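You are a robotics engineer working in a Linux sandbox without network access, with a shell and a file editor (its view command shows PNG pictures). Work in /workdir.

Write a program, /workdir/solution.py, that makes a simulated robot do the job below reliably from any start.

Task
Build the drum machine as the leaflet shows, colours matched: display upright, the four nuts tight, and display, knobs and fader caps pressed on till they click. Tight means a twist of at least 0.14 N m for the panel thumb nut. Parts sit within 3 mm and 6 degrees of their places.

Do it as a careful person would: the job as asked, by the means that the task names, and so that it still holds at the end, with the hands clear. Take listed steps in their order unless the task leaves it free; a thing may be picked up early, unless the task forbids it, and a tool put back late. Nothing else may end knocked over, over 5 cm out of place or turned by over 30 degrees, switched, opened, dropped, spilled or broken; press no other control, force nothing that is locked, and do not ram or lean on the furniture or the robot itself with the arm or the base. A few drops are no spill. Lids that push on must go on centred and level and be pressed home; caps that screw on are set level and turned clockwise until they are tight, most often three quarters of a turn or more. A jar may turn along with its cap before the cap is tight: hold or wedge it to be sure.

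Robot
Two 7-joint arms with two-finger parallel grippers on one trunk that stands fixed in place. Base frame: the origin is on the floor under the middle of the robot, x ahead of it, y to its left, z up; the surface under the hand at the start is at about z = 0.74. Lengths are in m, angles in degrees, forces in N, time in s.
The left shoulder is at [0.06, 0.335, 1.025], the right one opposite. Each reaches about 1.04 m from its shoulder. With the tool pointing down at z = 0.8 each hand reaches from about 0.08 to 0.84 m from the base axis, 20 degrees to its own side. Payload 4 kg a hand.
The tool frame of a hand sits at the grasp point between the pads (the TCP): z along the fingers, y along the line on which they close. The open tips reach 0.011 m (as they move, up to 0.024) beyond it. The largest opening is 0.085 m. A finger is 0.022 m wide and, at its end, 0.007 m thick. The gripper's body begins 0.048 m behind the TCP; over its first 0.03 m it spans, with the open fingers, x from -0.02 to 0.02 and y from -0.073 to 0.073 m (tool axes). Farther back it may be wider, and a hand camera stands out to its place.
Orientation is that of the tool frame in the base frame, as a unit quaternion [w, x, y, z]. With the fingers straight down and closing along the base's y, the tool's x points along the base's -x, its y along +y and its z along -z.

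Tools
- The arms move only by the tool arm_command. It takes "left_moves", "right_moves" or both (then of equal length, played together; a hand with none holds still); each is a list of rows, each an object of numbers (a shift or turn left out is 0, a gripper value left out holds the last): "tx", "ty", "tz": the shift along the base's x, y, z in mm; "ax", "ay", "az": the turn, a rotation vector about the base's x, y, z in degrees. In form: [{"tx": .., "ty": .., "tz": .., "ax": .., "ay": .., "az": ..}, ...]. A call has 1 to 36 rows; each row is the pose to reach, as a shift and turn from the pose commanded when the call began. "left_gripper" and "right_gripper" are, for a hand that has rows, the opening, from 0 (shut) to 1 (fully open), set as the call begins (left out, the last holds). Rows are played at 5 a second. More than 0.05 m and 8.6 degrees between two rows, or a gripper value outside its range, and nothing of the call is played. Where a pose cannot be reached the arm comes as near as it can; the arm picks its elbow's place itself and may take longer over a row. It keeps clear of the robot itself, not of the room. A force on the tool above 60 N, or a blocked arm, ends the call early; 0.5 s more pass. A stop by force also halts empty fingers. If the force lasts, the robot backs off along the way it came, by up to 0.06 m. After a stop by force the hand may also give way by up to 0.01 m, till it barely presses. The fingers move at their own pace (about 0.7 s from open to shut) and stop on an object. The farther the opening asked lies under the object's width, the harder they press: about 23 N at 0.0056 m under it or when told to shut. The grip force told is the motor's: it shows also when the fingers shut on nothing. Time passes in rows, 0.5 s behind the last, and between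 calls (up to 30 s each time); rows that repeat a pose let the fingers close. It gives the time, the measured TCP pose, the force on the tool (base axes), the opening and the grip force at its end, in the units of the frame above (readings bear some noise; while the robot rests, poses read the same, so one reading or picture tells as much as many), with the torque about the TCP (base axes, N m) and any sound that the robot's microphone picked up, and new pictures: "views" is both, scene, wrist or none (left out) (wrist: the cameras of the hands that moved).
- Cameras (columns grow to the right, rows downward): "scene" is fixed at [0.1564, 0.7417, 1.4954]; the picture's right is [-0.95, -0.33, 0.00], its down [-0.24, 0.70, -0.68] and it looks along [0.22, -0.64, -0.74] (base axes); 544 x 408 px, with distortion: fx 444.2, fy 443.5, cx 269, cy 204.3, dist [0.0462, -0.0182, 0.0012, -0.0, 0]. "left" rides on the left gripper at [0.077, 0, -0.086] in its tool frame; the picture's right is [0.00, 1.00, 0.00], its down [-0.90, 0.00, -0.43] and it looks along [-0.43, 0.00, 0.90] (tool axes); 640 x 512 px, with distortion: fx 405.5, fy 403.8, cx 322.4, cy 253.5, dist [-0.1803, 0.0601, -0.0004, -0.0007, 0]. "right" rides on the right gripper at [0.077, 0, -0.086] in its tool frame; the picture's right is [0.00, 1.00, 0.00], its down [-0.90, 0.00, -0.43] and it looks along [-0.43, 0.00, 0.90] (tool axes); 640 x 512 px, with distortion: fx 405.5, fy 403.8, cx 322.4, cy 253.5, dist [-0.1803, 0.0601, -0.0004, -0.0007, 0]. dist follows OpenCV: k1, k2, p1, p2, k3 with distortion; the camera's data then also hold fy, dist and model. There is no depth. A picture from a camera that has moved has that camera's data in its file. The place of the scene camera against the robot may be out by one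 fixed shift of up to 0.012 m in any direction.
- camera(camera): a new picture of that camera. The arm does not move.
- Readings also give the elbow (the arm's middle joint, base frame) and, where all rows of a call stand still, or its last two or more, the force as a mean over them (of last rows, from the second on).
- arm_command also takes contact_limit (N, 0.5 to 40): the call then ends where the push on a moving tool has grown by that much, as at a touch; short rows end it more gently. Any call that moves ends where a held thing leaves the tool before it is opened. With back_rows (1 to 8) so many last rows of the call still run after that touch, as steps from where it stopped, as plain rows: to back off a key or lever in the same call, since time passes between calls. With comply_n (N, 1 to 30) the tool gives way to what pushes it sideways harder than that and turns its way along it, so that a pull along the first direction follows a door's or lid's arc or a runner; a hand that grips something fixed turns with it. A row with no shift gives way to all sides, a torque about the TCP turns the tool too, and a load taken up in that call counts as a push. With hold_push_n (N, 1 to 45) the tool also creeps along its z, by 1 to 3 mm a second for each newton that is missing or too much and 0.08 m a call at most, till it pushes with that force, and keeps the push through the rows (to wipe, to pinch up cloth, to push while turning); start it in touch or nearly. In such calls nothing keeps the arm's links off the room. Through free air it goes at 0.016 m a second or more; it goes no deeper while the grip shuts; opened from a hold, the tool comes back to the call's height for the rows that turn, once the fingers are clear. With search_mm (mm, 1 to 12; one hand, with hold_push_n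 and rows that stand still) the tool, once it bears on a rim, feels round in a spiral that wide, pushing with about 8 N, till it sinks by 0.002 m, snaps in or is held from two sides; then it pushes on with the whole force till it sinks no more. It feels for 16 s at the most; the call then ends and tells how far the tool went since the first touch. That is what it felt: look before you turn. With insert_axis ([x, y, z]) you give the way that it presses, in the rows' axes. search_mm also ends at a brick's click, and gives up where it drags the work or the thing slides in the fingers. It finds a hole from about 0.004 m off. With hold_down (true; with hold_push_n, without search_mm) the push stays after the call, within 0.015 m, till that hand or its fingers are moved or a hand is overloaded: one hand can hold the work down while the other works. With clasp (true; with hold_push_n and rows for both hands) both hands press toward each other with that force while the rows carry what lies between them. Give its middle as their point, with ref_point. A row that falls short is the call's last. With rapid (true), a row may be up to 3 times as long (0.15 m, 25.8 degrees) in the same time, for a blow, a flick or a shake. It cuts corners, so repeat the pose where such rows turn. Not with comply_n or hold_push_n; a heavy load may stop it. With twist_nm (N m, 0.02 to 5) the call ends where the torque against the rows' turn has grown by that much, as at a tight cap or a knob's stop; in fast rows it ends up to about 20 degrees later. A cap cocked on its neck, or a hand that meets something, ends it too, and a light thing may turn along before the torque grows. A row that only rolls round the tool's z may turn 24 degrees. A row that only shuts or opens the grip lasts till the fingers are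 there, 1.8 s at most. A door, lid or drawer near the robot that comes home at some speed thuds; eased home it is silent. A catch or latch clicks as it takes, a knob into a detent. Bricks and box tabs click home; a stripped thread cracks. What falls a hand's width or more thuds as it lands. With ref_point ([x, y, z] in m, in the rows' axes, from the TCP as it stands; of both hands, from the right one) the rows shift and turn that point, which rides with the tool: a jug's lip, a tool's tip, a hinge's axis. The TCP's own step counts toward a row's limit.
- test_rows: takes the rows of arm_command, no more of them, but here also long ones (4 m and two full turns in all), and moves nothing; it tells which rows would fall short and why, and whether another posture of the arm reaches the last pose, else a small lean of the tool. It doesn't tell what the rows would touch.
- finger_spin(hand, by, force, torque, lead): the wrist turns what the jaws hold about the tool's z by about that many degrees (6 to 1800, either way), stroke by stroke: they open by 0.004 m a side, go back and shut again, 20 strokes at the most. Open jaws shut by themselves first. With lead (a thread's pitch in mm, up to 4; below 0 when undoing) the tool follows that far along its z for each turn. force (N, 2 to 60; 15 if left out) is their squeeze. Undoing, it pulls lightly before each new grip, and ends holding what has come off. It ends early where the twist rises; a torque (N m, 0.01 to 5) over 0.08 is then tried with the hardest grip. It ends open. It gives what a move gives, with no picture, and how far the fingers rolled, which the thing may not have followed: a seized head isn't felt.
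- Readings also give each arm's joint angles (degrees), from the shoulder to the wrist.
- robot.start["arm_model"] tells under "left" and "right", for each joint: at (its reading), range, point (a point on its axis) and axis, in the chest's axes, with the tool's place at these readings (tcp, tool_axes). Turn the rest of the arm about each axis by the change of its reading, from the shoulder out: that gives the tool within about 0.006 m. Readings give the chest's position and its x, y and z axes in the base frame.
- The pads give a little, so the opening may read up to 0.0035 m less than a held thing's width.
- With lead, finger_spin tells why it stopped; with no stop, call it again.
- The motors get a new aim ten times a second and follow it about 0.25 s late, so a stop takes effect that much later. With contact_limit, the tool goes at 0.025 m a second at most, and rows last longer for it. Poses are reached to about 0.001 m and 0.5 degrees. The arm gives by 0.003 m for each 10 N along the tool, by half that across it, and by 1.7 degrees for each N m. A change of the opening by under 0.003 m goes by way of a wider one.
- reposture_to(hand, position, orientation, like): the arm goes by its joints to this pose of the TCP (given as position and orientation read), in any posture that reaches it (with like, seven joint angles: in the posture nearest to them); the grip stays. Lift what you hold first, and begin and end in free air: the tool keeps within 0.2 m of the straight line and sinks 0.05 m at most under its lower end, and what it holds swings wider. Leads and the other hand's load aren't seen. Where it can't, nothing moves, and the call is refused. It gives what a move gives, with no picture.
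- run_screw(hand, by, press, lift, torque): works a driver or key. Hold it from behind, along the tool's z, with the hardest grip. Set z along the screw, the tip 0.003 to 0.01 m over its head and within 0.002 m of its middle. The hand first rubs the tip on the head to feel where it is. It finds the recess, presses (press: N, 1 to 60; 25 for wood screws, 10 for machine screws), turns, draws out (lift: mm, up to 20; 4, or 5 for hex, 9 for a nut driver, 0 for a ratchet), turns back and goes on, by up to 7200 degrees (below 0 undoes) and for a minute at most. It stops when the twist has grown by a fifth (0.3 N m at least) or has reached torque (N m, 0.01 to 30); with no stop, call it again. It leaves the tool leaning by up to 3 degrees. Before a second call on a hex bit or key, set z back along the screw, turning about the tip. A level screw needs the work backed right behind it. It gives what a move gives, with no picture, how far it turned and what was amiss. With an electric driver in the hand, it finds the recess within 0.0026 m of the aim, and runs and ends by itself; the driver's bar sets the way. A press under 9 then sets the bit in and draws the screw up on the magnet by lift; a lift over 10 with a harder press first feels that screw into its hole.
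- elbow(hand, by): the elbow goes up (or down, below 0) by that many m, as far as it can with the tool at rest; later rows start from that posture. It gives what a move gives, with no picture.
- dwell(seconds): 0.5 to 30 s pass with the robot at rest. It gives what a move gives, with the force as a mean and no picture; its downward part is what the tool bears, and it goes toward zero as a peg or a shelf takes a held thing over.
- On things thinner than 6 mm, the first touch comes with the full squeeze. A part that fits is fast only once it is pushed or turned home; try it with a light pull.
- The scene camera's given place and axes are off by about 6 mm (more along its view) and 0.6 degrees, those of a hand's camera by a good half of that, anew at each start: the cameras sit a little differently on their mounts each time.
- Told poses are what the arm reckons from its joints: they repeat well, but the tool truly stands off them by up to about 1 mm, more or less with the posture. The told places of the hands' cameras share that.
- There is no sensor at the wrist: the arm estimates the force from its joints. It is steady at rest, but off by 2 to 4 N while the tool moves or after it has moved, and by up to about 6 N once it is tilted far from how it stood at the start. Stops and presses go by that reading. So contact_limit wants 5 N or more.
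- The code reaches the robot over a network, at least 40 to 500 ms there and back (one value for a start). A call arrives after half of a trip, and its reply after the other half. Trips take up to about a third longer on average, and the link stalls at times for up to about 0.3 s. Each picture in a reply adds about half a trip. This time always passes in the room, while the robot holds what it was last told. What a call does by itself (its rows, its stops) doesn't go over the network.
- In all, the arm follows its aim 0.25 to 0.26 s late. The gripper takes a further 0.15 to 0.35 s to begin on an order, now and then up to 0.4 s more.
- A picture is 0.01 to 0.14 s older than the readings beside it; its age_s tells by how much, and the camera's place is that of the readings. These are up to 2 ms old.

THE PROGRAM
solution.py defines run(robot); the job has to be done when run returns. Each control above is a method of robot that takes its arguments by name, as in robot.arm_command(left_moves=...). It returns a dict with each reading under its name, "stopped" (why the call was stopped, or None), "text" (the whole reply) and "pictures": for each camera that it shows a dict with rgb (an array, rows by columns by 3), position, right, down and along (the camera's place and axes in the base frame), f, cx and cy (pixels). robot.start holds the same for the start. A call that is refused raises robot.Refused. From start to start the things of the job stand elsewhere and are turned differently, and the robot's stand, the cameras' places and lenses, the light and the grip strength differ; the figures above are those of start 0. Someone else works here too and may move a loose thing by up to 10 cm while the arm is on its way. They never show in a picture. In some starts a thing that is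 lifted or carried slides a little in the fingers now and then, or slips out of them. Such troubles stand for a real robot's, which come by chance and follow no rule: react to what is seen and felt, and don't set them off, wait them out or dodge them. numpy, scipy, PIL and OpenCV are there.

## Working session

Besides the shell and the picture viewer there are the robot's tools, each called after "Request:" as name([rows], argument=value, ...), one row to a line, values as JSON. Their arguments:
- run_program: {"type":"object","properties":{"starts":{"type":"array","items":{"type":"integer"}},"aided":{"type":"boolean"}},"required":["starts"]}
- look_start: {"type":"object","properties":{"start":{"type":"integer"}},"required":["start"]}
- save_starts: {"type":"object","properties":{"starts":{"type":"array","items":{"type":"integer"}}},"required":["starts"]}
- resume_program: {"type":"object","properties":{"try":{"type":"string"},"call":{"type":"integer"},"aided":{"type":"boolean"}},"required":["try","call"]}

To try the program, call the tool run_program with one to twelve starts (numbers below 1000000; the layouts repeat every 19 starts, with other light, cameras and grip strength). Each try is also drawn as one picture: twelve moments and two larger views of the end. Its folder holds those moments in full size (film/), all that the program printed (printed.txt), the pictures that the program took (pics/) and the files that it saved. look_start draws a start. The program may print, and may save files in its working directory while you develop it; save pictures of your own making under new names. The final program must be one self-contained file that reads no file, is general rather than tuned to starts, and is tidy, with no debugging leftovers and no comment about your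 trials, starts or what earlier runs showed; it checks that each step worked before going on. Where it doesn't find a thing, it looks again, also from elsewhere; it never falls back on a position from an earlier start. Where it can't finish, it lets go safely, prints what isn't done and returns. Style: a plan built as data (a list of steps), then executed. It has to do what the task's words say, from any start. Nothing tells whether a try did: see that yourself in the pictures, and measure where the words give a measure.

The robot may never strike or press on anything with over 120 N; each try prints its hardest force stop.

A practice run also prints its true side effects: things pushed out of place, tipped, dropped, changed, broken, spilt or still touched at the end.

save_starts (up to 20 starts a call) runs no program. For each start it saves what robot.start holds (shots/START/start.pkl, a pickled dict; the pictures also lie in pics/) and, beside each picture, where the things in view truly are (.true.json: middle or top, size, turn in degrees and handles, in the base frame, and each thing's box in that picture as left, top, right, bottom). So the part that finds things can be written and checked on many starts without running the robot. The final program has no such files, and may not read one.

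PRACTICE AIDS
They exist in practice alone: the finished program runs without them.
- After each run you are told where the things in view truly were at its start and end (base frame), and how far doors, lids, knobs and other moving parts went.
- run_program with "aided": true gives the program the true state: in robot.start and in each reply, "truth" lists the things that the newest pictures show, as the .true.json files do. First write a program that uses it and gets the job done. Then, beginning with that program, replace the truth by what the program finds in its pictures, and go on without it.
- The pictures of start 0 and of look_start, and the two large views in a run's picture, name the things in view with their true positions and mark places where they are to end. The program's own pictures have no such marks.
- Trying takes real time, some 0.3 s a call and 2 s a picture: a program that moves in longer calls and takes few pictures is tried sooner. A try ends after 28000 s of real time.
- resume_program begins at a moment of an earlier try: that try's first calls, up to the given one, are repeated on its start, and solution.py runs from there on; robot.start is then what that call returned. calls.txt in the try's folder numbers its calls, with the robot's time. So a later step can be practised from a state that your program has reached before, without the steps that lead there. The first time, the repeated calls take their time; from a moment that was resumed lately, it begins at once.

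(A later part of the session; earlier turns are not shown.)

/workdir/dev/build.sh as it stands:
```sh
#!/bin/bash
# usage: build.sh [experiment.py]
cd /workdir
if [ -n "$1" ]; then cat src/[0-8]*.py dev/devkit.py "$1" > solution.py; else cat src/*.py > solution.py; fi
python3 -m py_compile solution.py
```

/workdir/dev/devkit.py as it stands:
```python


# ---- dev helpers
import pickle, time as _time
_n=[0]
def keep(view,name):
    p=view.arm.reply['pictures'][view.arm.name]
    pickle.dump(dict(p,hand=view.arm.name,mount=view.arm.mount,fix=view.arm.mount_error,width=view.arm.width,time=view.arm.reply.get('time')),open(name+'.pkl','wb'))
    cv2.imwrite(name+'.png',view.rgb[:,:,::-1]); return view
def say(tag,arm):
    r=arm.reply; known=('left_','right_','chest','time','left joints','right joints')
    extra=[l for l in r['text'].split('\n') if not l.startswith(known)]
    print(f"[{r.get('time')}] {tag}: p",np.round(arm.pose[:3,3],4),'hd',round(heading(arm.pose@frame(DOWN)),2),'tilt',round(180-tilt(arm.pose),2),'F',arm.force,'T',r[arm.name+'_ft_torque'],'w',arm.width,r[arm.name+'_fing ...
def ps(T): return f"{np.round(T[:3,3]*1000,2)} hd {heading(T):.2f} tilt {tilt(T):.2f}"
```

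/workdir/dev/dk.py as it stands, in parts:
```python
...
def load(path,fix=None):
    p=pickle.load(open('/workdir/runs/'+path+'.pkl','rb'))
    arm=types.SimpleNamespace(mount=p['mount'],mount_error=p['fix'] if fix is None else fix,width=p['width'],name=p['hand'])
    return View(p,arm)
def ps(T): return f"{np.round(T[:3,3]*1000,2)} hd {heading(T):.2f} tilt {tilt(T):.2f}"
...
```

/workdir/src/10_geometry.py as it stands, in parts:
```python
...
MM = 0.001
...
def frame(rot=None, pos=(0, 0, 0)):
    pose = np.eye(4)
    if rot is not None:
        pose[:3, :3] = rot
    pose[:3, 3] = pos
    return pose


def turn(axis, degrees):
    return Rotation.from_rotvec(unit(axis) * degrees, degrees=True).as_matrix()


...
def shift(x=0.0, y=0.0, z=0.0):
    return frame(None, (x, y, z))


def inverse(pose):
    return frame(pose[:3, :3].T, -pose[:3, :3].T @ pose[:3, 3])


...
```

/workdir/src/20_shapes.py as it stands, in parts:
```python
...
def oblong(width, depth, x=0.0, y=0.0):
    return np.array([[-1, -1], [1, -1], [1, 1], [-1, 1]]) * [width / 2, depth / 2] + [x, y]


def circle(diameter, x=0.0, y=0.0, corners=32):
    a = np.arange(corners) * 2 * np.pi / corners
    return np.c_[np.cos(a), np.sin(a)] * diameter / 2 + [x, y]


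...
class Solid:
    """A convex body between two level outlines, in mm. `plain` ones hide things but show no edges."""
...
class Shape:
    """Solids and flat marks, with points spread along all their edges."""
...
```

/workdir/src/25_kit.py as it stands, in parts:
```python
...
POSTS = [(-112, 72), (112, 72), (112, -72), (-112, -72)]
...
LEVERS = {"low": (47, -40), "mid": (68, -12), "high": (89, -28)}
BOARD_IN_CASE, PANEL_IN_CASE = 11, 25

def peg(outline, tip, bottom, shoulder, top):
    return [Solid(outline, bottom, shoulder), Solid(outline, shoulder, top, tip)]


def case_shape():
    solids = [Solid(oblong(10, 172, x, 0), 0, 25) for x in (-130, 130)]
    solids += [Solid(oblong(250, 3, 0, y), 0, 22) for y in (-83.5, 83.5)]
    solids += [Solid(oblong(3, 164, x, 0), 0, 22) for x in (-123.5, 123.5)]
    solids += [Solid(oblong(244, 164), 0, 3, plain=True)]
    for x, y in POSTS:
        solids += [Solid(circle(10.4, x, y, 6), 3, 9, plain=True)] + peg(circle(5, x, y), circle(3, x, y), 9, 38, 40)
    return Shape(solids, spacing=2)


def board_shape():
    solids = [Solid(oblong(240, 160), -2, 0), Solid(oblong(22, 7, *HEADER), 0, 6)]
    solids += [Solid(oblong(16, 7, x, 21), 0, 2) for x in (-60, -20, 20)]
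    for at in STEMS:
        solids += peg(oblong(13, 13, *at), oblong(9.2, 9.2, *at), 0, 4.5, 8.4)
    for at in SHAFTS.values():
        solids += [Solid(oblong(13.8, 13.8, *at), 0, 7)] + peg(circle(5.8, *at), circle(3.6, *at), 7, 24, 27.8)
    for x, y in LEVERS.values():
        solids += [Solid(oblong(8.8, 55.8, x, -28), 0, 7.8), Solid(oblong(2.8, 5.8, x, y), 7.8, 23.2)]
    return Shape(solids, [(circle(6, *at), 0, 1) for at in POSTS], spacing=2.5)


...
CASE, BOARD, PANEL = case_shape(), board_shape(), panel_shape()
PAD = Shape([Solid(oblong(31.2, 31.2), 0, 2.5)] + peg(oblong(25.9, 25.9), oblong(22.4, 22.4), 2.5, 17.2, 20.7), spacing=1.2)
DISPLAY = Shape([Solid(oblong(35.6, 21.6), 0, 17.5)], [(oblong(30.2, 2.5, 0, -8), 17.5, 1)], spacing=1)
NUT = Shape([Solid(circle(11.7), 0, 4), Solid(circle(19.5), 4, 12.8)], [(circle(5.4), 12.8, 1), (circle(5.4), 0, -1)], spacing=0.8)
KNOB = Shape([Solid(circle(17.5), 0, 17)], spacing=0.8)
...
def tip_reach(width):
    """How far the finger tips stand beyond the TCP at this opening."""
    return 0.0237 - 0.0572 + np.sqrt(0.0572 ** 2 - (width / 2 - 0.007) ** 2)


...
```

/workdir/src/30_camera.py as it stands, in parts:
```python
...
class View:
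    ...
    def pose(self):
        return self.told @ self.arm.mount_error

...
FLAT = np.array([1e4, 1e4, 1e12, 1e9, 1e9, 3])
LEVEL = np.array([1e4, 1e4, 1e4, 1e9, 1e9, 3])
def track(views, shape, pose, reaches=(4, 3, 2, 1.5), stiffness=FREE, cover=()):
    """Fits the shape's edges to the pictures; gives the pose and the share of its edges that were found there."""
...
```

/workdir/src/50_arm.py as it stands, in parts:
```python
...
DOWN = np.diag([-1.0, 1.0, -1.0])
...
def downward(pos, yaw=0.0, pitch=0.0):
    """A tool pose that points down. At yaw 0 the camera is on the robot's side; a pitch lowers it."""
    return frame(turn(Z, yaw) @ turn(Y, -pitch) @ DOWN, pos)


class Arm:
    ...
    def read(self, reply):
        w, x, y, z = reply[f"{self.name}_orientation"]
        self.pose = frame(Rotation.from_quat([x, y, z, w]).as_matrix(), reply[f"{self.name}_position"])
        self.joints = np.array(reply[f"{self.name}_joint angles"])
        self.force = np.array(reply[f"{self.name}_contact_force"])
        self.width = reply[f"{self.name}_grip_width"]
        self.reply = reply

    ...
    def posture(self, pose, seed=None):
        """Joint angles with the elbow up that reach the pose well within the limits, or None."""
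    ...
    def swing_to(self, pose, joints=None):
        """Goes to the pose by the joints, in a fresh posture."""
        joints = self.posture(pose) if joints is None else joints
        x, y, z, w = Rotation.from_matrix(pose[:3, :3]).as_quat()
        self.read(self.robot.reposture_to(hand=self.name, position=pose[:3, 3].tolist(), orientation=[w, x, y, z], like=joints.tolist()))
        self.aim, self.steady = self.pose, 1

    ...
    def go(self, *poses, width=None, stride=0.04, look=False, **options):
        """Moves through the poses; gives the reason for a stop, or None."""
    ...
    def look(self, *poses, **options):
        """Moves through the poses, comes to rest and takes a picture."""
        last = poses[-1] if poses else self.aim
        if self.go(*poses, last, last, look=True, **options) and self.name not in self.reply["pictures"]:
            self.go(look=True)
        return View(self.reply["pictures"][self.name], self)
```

View /workdir/view/a.png

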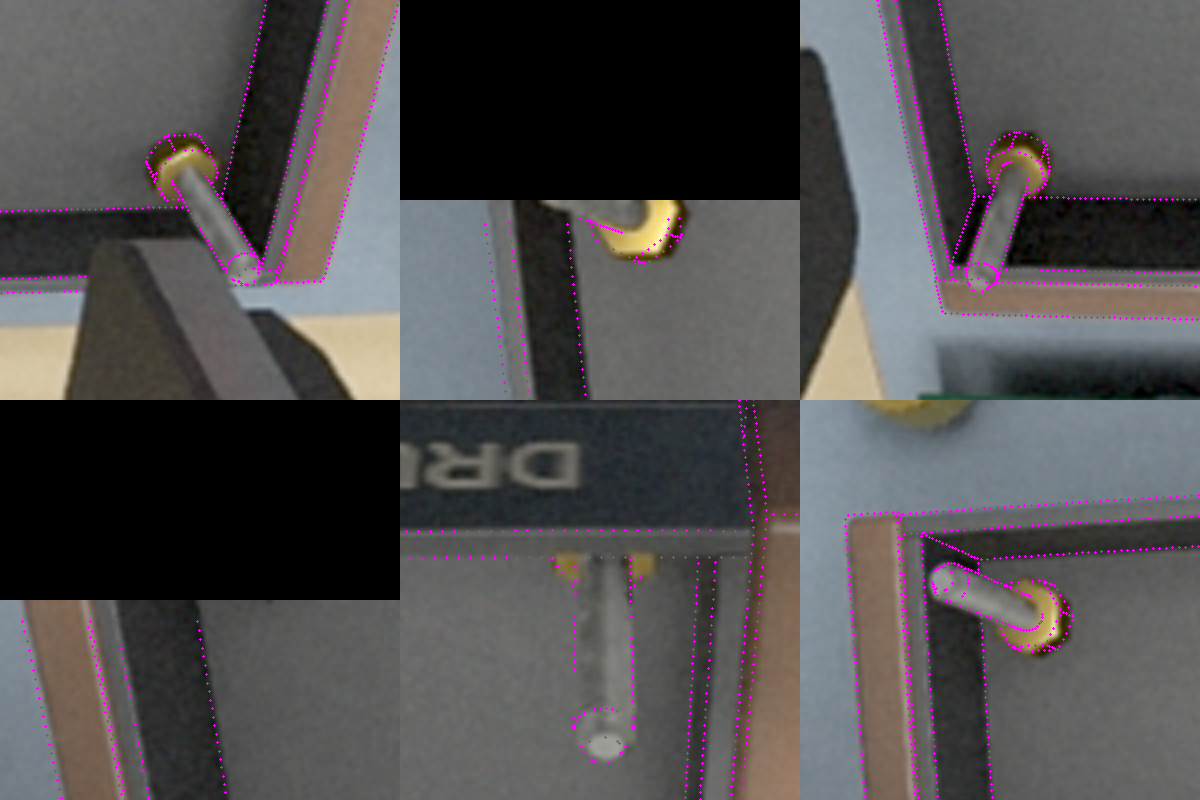

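```bash
cd /workdir; python3 - <<'E'
import re
s=open('src/25_kit.py').read()
a=s.index('def case_shape'); b=s.index('def board_shape')
s=s[:a]+'''def case_shape():
    solids = [Solid(oblong(9, 171.8, x, 0), 0, 24.8) for x in (-130.4, 130.4)]
    solids += [Solid(oblong(250, 3, 0, y), 0, 26) for y in (-83.5, 83.5)]
    solids += [Solid(oblong(3, 164, x, 0), 0, 26) for x in (-123.5, 123.5)]
    solids += [Solid(oblong(246, 166), 0, 6.7, plain=True)]
    for x, y in POSTS:
        solids += [Solid(circle(11, x, y, 6), 6, 12, plain=True)] + peg(circle(5.2, x, y), circle(3.2, x, y), 12, 37.8, 40.1)
    return Shape(solids, [(oblong(243.8, 163.8), 6.8, 1)], spacing=2)


'''+s[b:]
s=s.replace('BOARD_IN_CASE, PANEL_IN_CASE = 11, 25','BOARD_IN_CASE, PANEL_IN_CASE = 14, 29')
open('src/25_kit.py','w').write(s)
E
cat > dev/expbase.py <<'E'
import types
def arms(robot,run='007_start0'):
    st=pickle.load(open('/workdir/shots/0/start.pkl','rb')); now=robot.start; out=[]
    for h,n in(('left','case0'),('right','cr0')):
        a=Arm(types.SimpleNamespace(start=st),h); a.robot=robot; a.read(now); a.aim,a.steady=a.pose,1; out.append(a)
    out[0].mount_error=pickle.load(open('/workdir/dev/cl_fix0.pkl','rb'))[0]
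    out[1].mount_error=pickle.load(open('/workdir/dev/cr_fix0.pkl','rb'))[0]
    return out
def best(arm,part,seat,grips):
    opts=[]
    for g in grips:
        q1=arm.posture(shift(z=.05)@part@g)
        if q1 is None: continue
        for sy in seat:
            q2=arm.posture(shift(z=.05)@sy@g,q1)
            if q2 is not None: opts.append((max(abs(q1[6]),abs(q2[6]))+abs(q1[6]-q2[6])*.3,len(opts),g,sy,q1))
    return min(opts)[2:]
def fetch(arm,tag,shape,xy,yaw,z,width,tipz,yaws,seat,syms):
    part=frame(turn(Z,yaw),(*xy,z))
    g,seat,q=best(arm,part,[seat@frame(turn(Z,a)) for a in syms],[frame(turn(Z,a)@DOWN,(0,0,tip_reach(width)+tipz)) for a in yaws])
    arm.go(frame(arm.aim[:3,:3],[*arm.aim[:2,3],.90]))
    arm.swing_to(shift(z=.12)@part@g,q)
    v=keep(arm.look(shift(z=.035)@part@g@shift(x=-.03),width=width+.012),tag+'_a'); p,s=track([v],shape,part,(8,6,4,3,2,1.5),FLAT)
    if shape in(NUT,KNOB): p=frame(part[:3,:3],p[:3,3])
    print(tag,'seen',ps(p),round(s,2)); part=p
    arm.go(shift(z=.03)@part@g,part@g,part@g,stride=.01,contact_limit=8)
    arm.go(width=0); say('shut',arm)
    v=keep(arm.look(shift(z=.06)@part@g,stride=.02),tag+'_b'); p,s=track([v],shape,v.tool@inverse(g),(5,3,2,1.5)); print('  in hand',ps(inverse(v.tool@inverse(g))@p),round(s,2))
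    return g,seat
def bring(arm,tag,shape,g,seat,ref,refshape,z):
    v=keep(arm.look(shift(z=.055)@seat@g,shift(z=z)@seat@g),tag+'_c')
    p,s=track([v],shape,v.tool@inverse(g),(5,3,2,1.5)); print('  in hand',ps(inverse(v.tool@inverse(g))@p),round(s,2))
    r,s=track([v],refshape,ref,(4,3,2,1.5),LEVEL,[(shape,p)]); print('  ref',ps(r),round(s,2))
    return r@inverse(ref)@seat
def feel(arm,g,seat,zs,limit=6):
    for z in zs:
        st=arm.go(shift(z=z*MM)@seat@g,stride=.002,contact_limit=limit); say(f'  z{z} -> {np.round((inverse(seat)@arm.pose@inverse(g))[:3,3]/MM,1)}',arm)
        if st: return True
def push(arm,g,seat,n,rows=8,**kw):
    arm.go(*[arm.aim]*rows,hold_push_n=n,**kw); say(f'  push {n} -> {np.round((inverse(seat)@arm.pose@inverse(g))[:3,3]/MM,1)}',arm)
def leave(arm,tag,shape,seat,width,cover=()):
    arm.go(width=width+.005); say('  open',arm)
    v=keep(arm.look(shift(z=.04)@arm.aim,stride=.01),tag+'_d'); p,s=track([v],shape,seat,(5,3,2,1.5),LEVEL,cover); print('  left at',ps(inverse(seat)@p),round(s,2))
E
cat dev/expbase.py > dev/exp2.py; cat >> dev/exp2.py <<'E'
def run(robot):
    print(robot.start.keys(),robot.start['pictures'].keys())
    L,R=arms(robot)
    board=frame(turn(Z,-90),(.5304,.04,.7628))
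    for tag,xy,yaw,at in(('red',(.396,.153),-38,(-72,-6)),('or1',(.427,.221),-16,(-28,-6)),('ye',(.431,.428),123,(16,-6)),('or2',(.358,.288),57,(-28,-50))):
        g,seat=fetch(L,tag,PAD,xy,yaw,.7487,.026,.009,(0,90,180,270),board@shift(at[0]*MM,at[1]*MM),(0,90,180,270))
        seat=bring(L,tag,PAD,g,seat,board,BOARD,.028)
        feel(L,g,seat,(10,5,-3))
        leave(L,tag,PAD,seat,.026)
    g,seat=fetch(L,'disp',DISPLAY,(.3223,.0844),-174,.7487,.022,.007,(0,180),board@shift(.069,.046),(0,))
    seat=bring(L,'disp',DISPLAY,g,seat,board,BOARD,.035)
    feel(L,g,seat,(10,5,-3))
    for n in(6,10,15,22): push(L,g,seat,n)
    leave(L,'disp',DISPLAY,seat,.022)
    keep(L.look(downward((.53,.04,.9),90)),'end')
E
dev/build.sh dev/exp2.py; tail -3 runs/007_start0/calls.txt | cut -c1-200
```

```text
35 79.1 s arm_command
36 80.7 s arm_command
37 82.5 s arm_command
```

Request:
resume_program(try="runs/007_start0", call=37)

```text
start 0: the program ran to its end; ended at 236 s after 65 calls; force stops 0; side effects: none; picture: runs/008_start0/film.png
truly, at the start (base frame, m): drum machine case middle [0.53, 0.04, 0.769], turned -90.0 degrees; drum circuit board middle [0.55, 0.33, 0.776], turned -90.0 degrees; red drum pad middle [0.305, 0.448, 0.757], turned 159.0 degrees; orange drum pad middle [0.427, 0.221, 0.759], turned -16.0 degrees; yellow drum pad middle [0.431, 0.428, 0.759], turned 123.0 degrees; red drum pad middle [0.396, 0.153, 0.759], turned -38.0 degrees; orange drum pad middle [0.358, 0.288, 0.759], turned 57.0 degrees; yellow drum pad middle [0.303, 0.034, 0.756], turned -179.0 degrees; drum machine panel middle [0.547, -0.25, 0.777], turned -90.0 degrees; tempo display middle [0.322, 0.084, 0.758], turned -174.0 degrees; panel thumb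 nut middle [0.41, 0.053, 0.755], turned -147.0 degrees; panel thumb nut middle [0.657, 0.084, 0.749], turned -89.0 degrees; panel thumb nut middle [0.416, -0.091, 0.755], turned -123.0 degrees; panel thumb nut middle [0.281, -0.159, 0.746], turned 68.0 degrees; red encoder knob middle [0.343, -0.055, 0.758], turned 15.0 degrees; yellow encoder knob middle [0.395, -0.158, 0.758], turned 6.0 degrees
truly, at the end (base frame, m): drum machine case middle [0.53, 0.04, 0.769], turned -90.0 degrees; drum circuit board middle [0.531, 0.04, 0.776], turned -90.0 degrees; red drum pad middle [0.305, 0.448, 0.757], turned 159.0 degrees; orange drum pad middle [0.525, 0.067, 0.774], turned 0.0 degrees; yellow drum pad middle [0.525, 0.023, 0.774], turned 90.0 degrees; red drum pad middle [0.525, 0.112, 0.774], turned 0.0 degrees; orange drum pad middle [0.481, 0.067, 0.774], turned 90.0 degrees; yellow drum pad middle [0.303, 0.034, 0.756], turned -179.0 degrees; drum machine panel middle [0.547, -0.25, 0.777], turned -90.0 degrees; tempo display middle [0.577, -0.029, 0.772], turned -90.0 degrees; panel thumb nut middle [0.41, 0.053, 0.755], turned -147.0 degrees; panel thumb nut middle [0.657, 0.084, 0.749], turned -89.0 degrees; panel thumb nut middle [0.416, -0.091, 0.755], turned -123.0 degrees; panel thumb nut middle [0.281, -0.159, 0.746], turned 68.0 degrees; red encoder knob middle [0.343, -0.055, 0.758], turned 15.0 degrees; yellow encoder knob middle [0.395, -0.158, 0.758], turned 6.0 degrees
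52 0.52
  in hand [ 0.14  1.   -1.34] hd -0.24 tilt 2.88 0.48
  ref [531.57  39.27 763.32] hd -90.07 tilt 0.00 0.61
[183.8]   z10 -> [-0.7  0.4  9.9]: p [0.4813 0.0665 0.8056] hd 179.89 tilt 0.32 F [0.1 0.9 1. ] T [0.1, 0.03, 0.01] w 0.0259 22.5 
[185.2]   z5 -> [ 0.3 -0.2  4.9]: p [0.4819 0.0675 0.8006] hd 180.0 tilt 0.32 F [0.8 0.9 0.1] T [0.08, 0.18, 0.11] w 0.0259 22.8 
[186.9]   z-3 -> [ 0.2 -0.4  0.5]: p [0.4821 0.0674 0.7962] hd 180.0 tilt 0.26 F [-0.7  1.8  2.3] T [-0.15, -0.14, -0.09] w 0.0259 23.3 ["stopped in row 4 (left hand): the force on the tool changed by as much as was asked; the commanded pose now lies on the row's line, as far along as the tool got"]
[188.3]   open: p [0.4822 0.0674 0.7962] hd 180.0 tilt 0.26 F [-0.4  1.4  1.7] T [-0.12, -0.12, -0.12] w 0.0313 0.1 
  left at [-0.19 -0.15  0.51] hd -0.21 tilt 0.00 0.79
disp seen [322.31  84.01 748.7 ] hd -173.68 tilt 0.00 0.78
[207.3] shut: p [0.3221 0.084  0.7793] hd 6.19 tilt 0.34 F [-1.5  0.6  1.7] T [-0.15, -0.19, -0.18] w 0.022 22.8 
  in hand [-0.5   0.02 -0.45] hd 0.02 tilt 2.64 0.6
  in hand [-0.43 -0.   -0.2 ] hd 0.17 tilt 2.30 0.77
  ref [531.29  39.73 763.06] hd -90.10 tilt 0.00 0.67
[216.7]   z10 -> [-0.2 -0.1  9.9]: p [ 0.577  -0.0292  0.8035] hd 89.84 tilt 0.16 F [-1.   1.9 -0.3] T [-0.4, -0.07, 0.04] w 0.022 23.0 
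[218.1]   z5 -> [-0.5 -0.4  6.5]: p [ 0.5767 -0.0289  0.8001] hd 89.84 tilt 0.16 F [-4.1  1.2  4.2] T [-0.04, -0.07, 0.04] w 0.022 23.0 
[220.0]   z-3 -> [-0.6 -0.5  3.6]: p [ 0.5766 -0.0288  0.7972] hd 89.84 tilt 0.16 F [-1.5  1.1  1.3] T [-0.02, -0.11, 0.07] w 0.022 23.2 ["stopped in row 5 (left hand): the force on the tool changed by as much as was asked; the commanded pose now lies on the row's line, as far along as the tool got"]
[222.4]   push 6 -> [-0.4 -0.3  3.6]: p [ 0.5768 -0.029   0.7972] hd 89.84 tilt 0.16 F [-4.3  2.2  5.7] T [0.03, 0.03, 0.07] w 0.022 22.6 
[224.8]   push 10 -> [-0.4 -0.3  3.6]: p [ 0.5768 -0.029   0.7972] hd 89.84 tilt 0.16 F [-6.2  3.5 10.1] T [0.0, 0.03, 0.06] w 0.022 22.9 
[227.2]   push 15 -> [-0.3 -0.3 -0.2]: p [ 0.5769 -0.0291  0.7934] hd 89.92 tilt 0.0 F [-8.   5.7 16. ] T [-0.07, 0.12, 0.09] w 0.022 22.8 ['heard: snap']
[229.6]   push 22 -> [-0.2 -0.2 -0.3]: p [ 0.5769 -0.0292  0.7933] hd 89.92 tilt 0.16 F [-8.   6.4 20.8] T [0.02, 0.19, 0.07] w 0.022 23.4 
[231.3]   open: p [ 0.5772 -0.029   0.7926] hd 89.92 tilt 0.16 F [-0.4  0.   1.4] T [0.02, -0.06, 0.17] w 0.0274 0.0 
  left at [-0.1   0.34  0.02] hd 0.23 tilt 0.00 0.8
```

```bash
cd /workdir && ls . src dev runs && cat dev/build.sh
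```

```text
.:
__pycache__
dev
pics
runs
shots
solution.py
src
start0
view

dev:
build.sh
cal0.py
cl_fix0.pkl
cr_fix0.pkl
devkit.py
dims.py
dims1.py
dims2.py
dims3.py
dims4.py
dims5.py
dk.py
exp1.py
exp2.py
expbase.py
fit0.py
geo.py
lib0.py
mont.py
montage.py
t_ik.py
tab.py

runs:
002_start1
003_start0
004_start0
005_start0
006_start0
007_start0
008_start0

src:
10_geometry.py
20_shapes.py
25_kit.py
30_camera.py
50_arm.py
#!/bin/bash
# usage: build.sh [experiment.py]
cd /workdir
if [ -n "$1" ]; then cat src/[0-8]*.py dev/devkit.py "$1" > solution.py; else cat src/*.py > solution.py; fi
python3 -m py_compile solution.py
```

```bash
cd /workdir && cat src/0*.py src/10_geometry.py src/20_shapes.py src/25_kit.py
```

```text
import itertools
from dataclasses import dataclass, field

import cv2
import numpy as np
from scipy.spatial.transform import Rotation

MM = 0.001
X, Y, Z = np.eye(3)
HANDS = ("left", "right")


# ---------------------------------------------------------------- frames

def unit(v):
    v = np.asarray(v, float)
    return v / (np.linalg.norm(v, axis=-1, keepdims=True) + 1e-12)


def frame(rot=None, pos=(0, 0, 0)):
    pose = np.eye(4)
    if rot is not None:
        pose[:3, :3] = rot
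    pose[:3, 3] = pos
    return pose


def turn(axis, degrees):
    return Rotation.from_rotvec(unit(axis) * degrees, degrees=True).as_matrix()


def turn_vector(rot):
    return Rotation.from_matrix(rot).as_rotvec(degrees=True)


def shift(x=0.0, y=0.0, z=0.0):
    return frame(None, (x, y, z))


def inverse(pose):
    return frame(pose[:3, :3].T, -pose[:3, :3].T @ pose[:3, 3])


def carry(pose, points):
    return np.asarray(points) @ pose[:3, :3].T + pose[:3, 3]


def nudge(pose, step):
    """The pose moved in its own axes by a shift (m) and a rotation vector (rad)."""
    return pose @ frame(cv2.Rodrigues(np.array(step[3:6], float))[0], step[:3])


def heading(pose):
    return np.degrees(np.arctan2(pose[1, 0] - pose[0, 1], pose[0, 0] + pose[1, 1]))


def tilt(pose):
    return np.degrees(np.arccos(np.clip(pose[2, 2], -1, 1)))


def level(pose):
    return frame(turn(Z, heading(pose)), pose[:3, 3])


def gap(a, b):
    """Distance (m) and angle (degrees) between two poses."""
    return np.linalg.norm(a[:3, 3] - b[:3, 3]), np.linalg.norm(turn_vector(a[:3, :3] @ b[:3, :3].T))


# ---------------------------------------------------------------- shapes

def oblong(width, depth, x=0.0, y=0.0):
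    return np.array([[-1, -1], [1, -1], [1, 1], [-1, 1]]) * [width / 2, depth / 2] + [x, y]


def circle(diameter, x=0.0, y=0.0, corners=32):
    a = np.arange(corners) * 2 * np.pi / corners
    return np.c_[np.cos(a), np.sin(a)] * diameter / 2 + [x, y]


def at_height(outline, z):
    return np.c_[outline, np.full(len(outline), z)] * MM


class Solid:
    """A convex body between two level outlines, in mm. `plain` ones hide things but show no edges."""

    def __init__(self, outline, bottom, top, upper=None, plain=False):
        low, high = at_height(outline, bottom), at_height(outline if upper is None else upper, top)
        low2, high2 = np.roll(low, -1, 0), np.roll(high, -1, 0)
        sides = unit(np.cross(low2 - low, high - low))
        self.corners = np.r_[low, high]
        self.normals = np.r_[sides, [Z, -Z]]
        self.offsets = np.r_[(sides * low).sum(1), top * MM, -bottom * MM]
        self.edges = []
        for i in range(0 if plain else len(low)):
            self.edges += [(low[i], low2[i], sides[i], -Z, False), (high[i], high2[i], sides[i], Z, False),
                           (low[i], high[i], sides[i], sides[i - 1], len(low) > 8)]

    def depth(self, points):
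        """How far the points lie inside; negative outside."""
        return (self.offsets - points @ self.normals.T).min(-1)

    def hides(self, points, eye):
        room = self.offsets - 0.00005 - points @ self.normals.T
        rate = (eye - points) @ self.normals.T
        with np.errstate(divide="ignore", invalid="ignore"):
            t = room / rate
        enter = np.where(rate < 0, t, 0).max(1)
        leave = np.where(rate > 0, t, 1).min(1)
        return (np.maximum(enter, 0) < leave) & ~((rate == 0) & (room < 0)).any(1)


class Shape:
    """Solids and flat marks, with points spread along all their edges."""

    def __init__(self, solids, marks=(), spacing=1.5):
        self.solids = solids
        self.corners = np.concatenate([s.corners for s in solids])
        edges = [e for s in solids for e in s.edges]
        for outline, z, facing in marks:
            ring = at_height(outline, z)
            edges += [(a, b, Z * facing, Z * facing, False) for a, b in zip(ring, np.roll(ring, -1, 0))]
        rows, owed = [], 0.0
        for a, b, first, second, smooth in edges:
            share = np.linalg.norm(b - a) / (spacing * MM)
            if smooth:
                count = max(1, round(share))
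            else:
                count = int(owed + share + 0.5)
                owed += share - count
            for k in range(count):
                rows.append(np.r_[a + (b - a) * (k + 0.5) / count, unit(b - a), first, second, smooth])
        rows = np.array(rows)
        self.points, self.along, self.first, self.second = (rows[:, i:i + 3] for i in (0, 3, 6, 9))
        self.smooth = rows[:, 12] > 0

    def hidden(self, points, eye):
        hidden = np.zeros(len(points), bool)
        for solid in self.solids:
            hidden |= solid.hides(points, eye)
        return hidden

    def visible(self, eye):
        """Indices of the edge points seen from `eye`, and which of them lie on an outline."""
        a = (self.first * (eye - self.points)).sum(1) > 0
        b = (self.second * (eye - self.points)).sum(1) > 0
        index = np.flatnonzero(np.where(self.smooth, a != b, a | b))
        index = index[~self.hidden(self.points[index], eye)]
        return index, (a != b)[index]


# ---------------------------------------------------------------- the kit, in mm
# Axes as in the leaflet's view from above: x to the right, y to the rear, z up.
# Board and panel have their origin in the middle of the top face, the rest in the middle of the foot.

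POSTS = [(-112, 72), (112, 72), (112, -72), (-112, -72)]
PAD_COLUMNS = {"red": -72, "orange": -28, "yellow": 16}
PAD_ROWS = {"rear": -6, "front": -50}
STEMS = [(x, y) for y in PAD_ROWS.values() for x in PAD_COLUMNS.values()]
SHAFTS = {"red": (-74, 46), "yellow": (-40, 46), "green": (-6, 46), "blue": (28, 46)}
HEADER = (69, 46)
LEVERS = {"low": (47, -40), "mid": (68, -12), "high": (89, -28)}
BOARD_IN_CASE, PANEL_IN_CASE = 14, 29


def peg(outline, tip, bottom, shoulder, top):
    return [Solid(outline, bottom, shoulder), Solid(outline, shoulder, top, tip)]


def case_shape():
    solids = [Solid(oblong(9, 171.8, x, 0), 0, 24.8) for x in (-130.4, 130.4)]
    solids += [Solid(oblong(250, 3, 0, y), 0, 26) for y in (-83.5, 83.5)]
    solids += [Solid(oblong(3, 164, x, 0), 0, 26) for x in (-123.5, 123.5)]
    solids += [Solid(oblong(246, 166), 0, 6.7, plain=True)]
    for x, y in POSTS:
        solids += [Solid(circle(11, x, y, 6), 6, 12, plain=True)] + peg(circle(5.2, x, y), circle(3.2, x, y), 12, 37.8, 40.1)
    return Shape(solids, [(oblong(243.8, 163.8), 6.8, 1)], spacing=2)


def board_shape():
    solids = [Solid(oblong(240, 160), -2, 0), Solid(oblong(22, 7, *HEADER), 0, 6)]
    solids += [Solid(oblong(16, 7, x, 21), 0, 2) for x in (-60, -20, 20)]
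    for at in STEMS:
        solids += peg(oblong(13, 13, *at), oblong(9.2, 9.2, *at), 0, 4.5, 8.4)
    for at in SHAFTS.values():
        solids += [Solid(oblong(13.8, 13.8, *at), 0, 7)] + peg(circle(5.8, *at), circle(3.6, *at), 7, 24, 27.8)
    for x, y in LEVERS.values():
        solids += [Solid(oblong(8.8, 55.8, x, -28), 0, 7.8), Solid(oblong(2.8, 5.8, x, y), 7.8, 23.2)]
    return Shape(solids, [(circle(6, *at), 0, 1) for at in POSTS], spacing=2.5)


def panel_shape():
    solids = [Solid(oblong(250, 170), -3, 0)]
    for x in (-112, 112):
        solids += [Solid(oblong(8, 68, x, 0), 21, 29, plain=True)]
        solids += [Solid(oblong(8, 8, x, y), 0, 21, plain=True) for y in (-30, 30)]
    marks = [circle(5.2, *at) for at in POSTS] + [oblong(28.1, 28.1, *at) for at in STEMS]
    marks += [circle(d, *at) for at in SHAFTS.values() for d in (9, 21.2, 25.8)]
    marks += [oblong(38.4, 24.4, *HEADER)] + [oblong(5.4, 47.5, x, -28) for x, _ in LEVERS.values()]
    return Shape(solids, [(m, 0, 1) for m in marks], spacing=2.5)


CASE, BOARD, PANEL = case_shape(), board_shape(), panel_shape()
PAD = Shape([Solid(oblong(31.2, 31.2), 0, 2.5)] + peg(oblong(25.9, 25.9), oblong(22.4, 22.4), 2.5, 17.2, 20.7), spacing=1.2)
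DISPLAY = Shape([Solid(oblong(35.6, 21.6), 0, 17.5)], [(oblong(30.2, 2.5, 0, -8), 17.5, 1)], spacing=1)
NUT = Shape([Solid(circle(11.7), 0, 4), Solid(circle(19.5), 4, 12.8)], [(circle(5.4), 12.8, 1), (circle(5.4), 0, -1)], spacing=0.8)
KNOB = Shape([Solid(circle(17.5), 0, 17)], spacing=0.8)
CAP = Shape([Solid(oblong(11.6, 19.6), 0, 15)], [(oblong(11, 2), 15, 1)], spacing=0.8)


# ---------------------------------------------------------------- the gripper, in its tool frame

STROKE = 0.085


def tip_reach(width):
    """How far the finger tips stand beyond the TCP at this opening."""
    return 0.0237 - 0.0572 + np.sqrt(0.0572 ** 2 - (width / 2 - 0.007) ** 2)


def finger_shape(width):
    tip, half = tip_reach(width) / MM, width / 2 / MM
    solids = []
    for side in (-1, 1):
        pad = side * (half + 3.3)
        solids += peg(oblong(22, 6.6, 0, pad), oblong(18, 6.6, 0, pad), tip - 37.5, tip - 2.5, tip)
        solids += [Solid(oblong(15, 7, 0, side * (half + 10.1)), tip - 42, tip - 6.5, plain=True),
                   Solid(oblong(38, 75, 0, side * 40), tip - 95, tip - 38, oblong(28, 24, 0, side * (half + 12.5)), plain=True)]
    return Shape(solids, spacing=1)cat: 'src/0*.py': No such file or directory
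```

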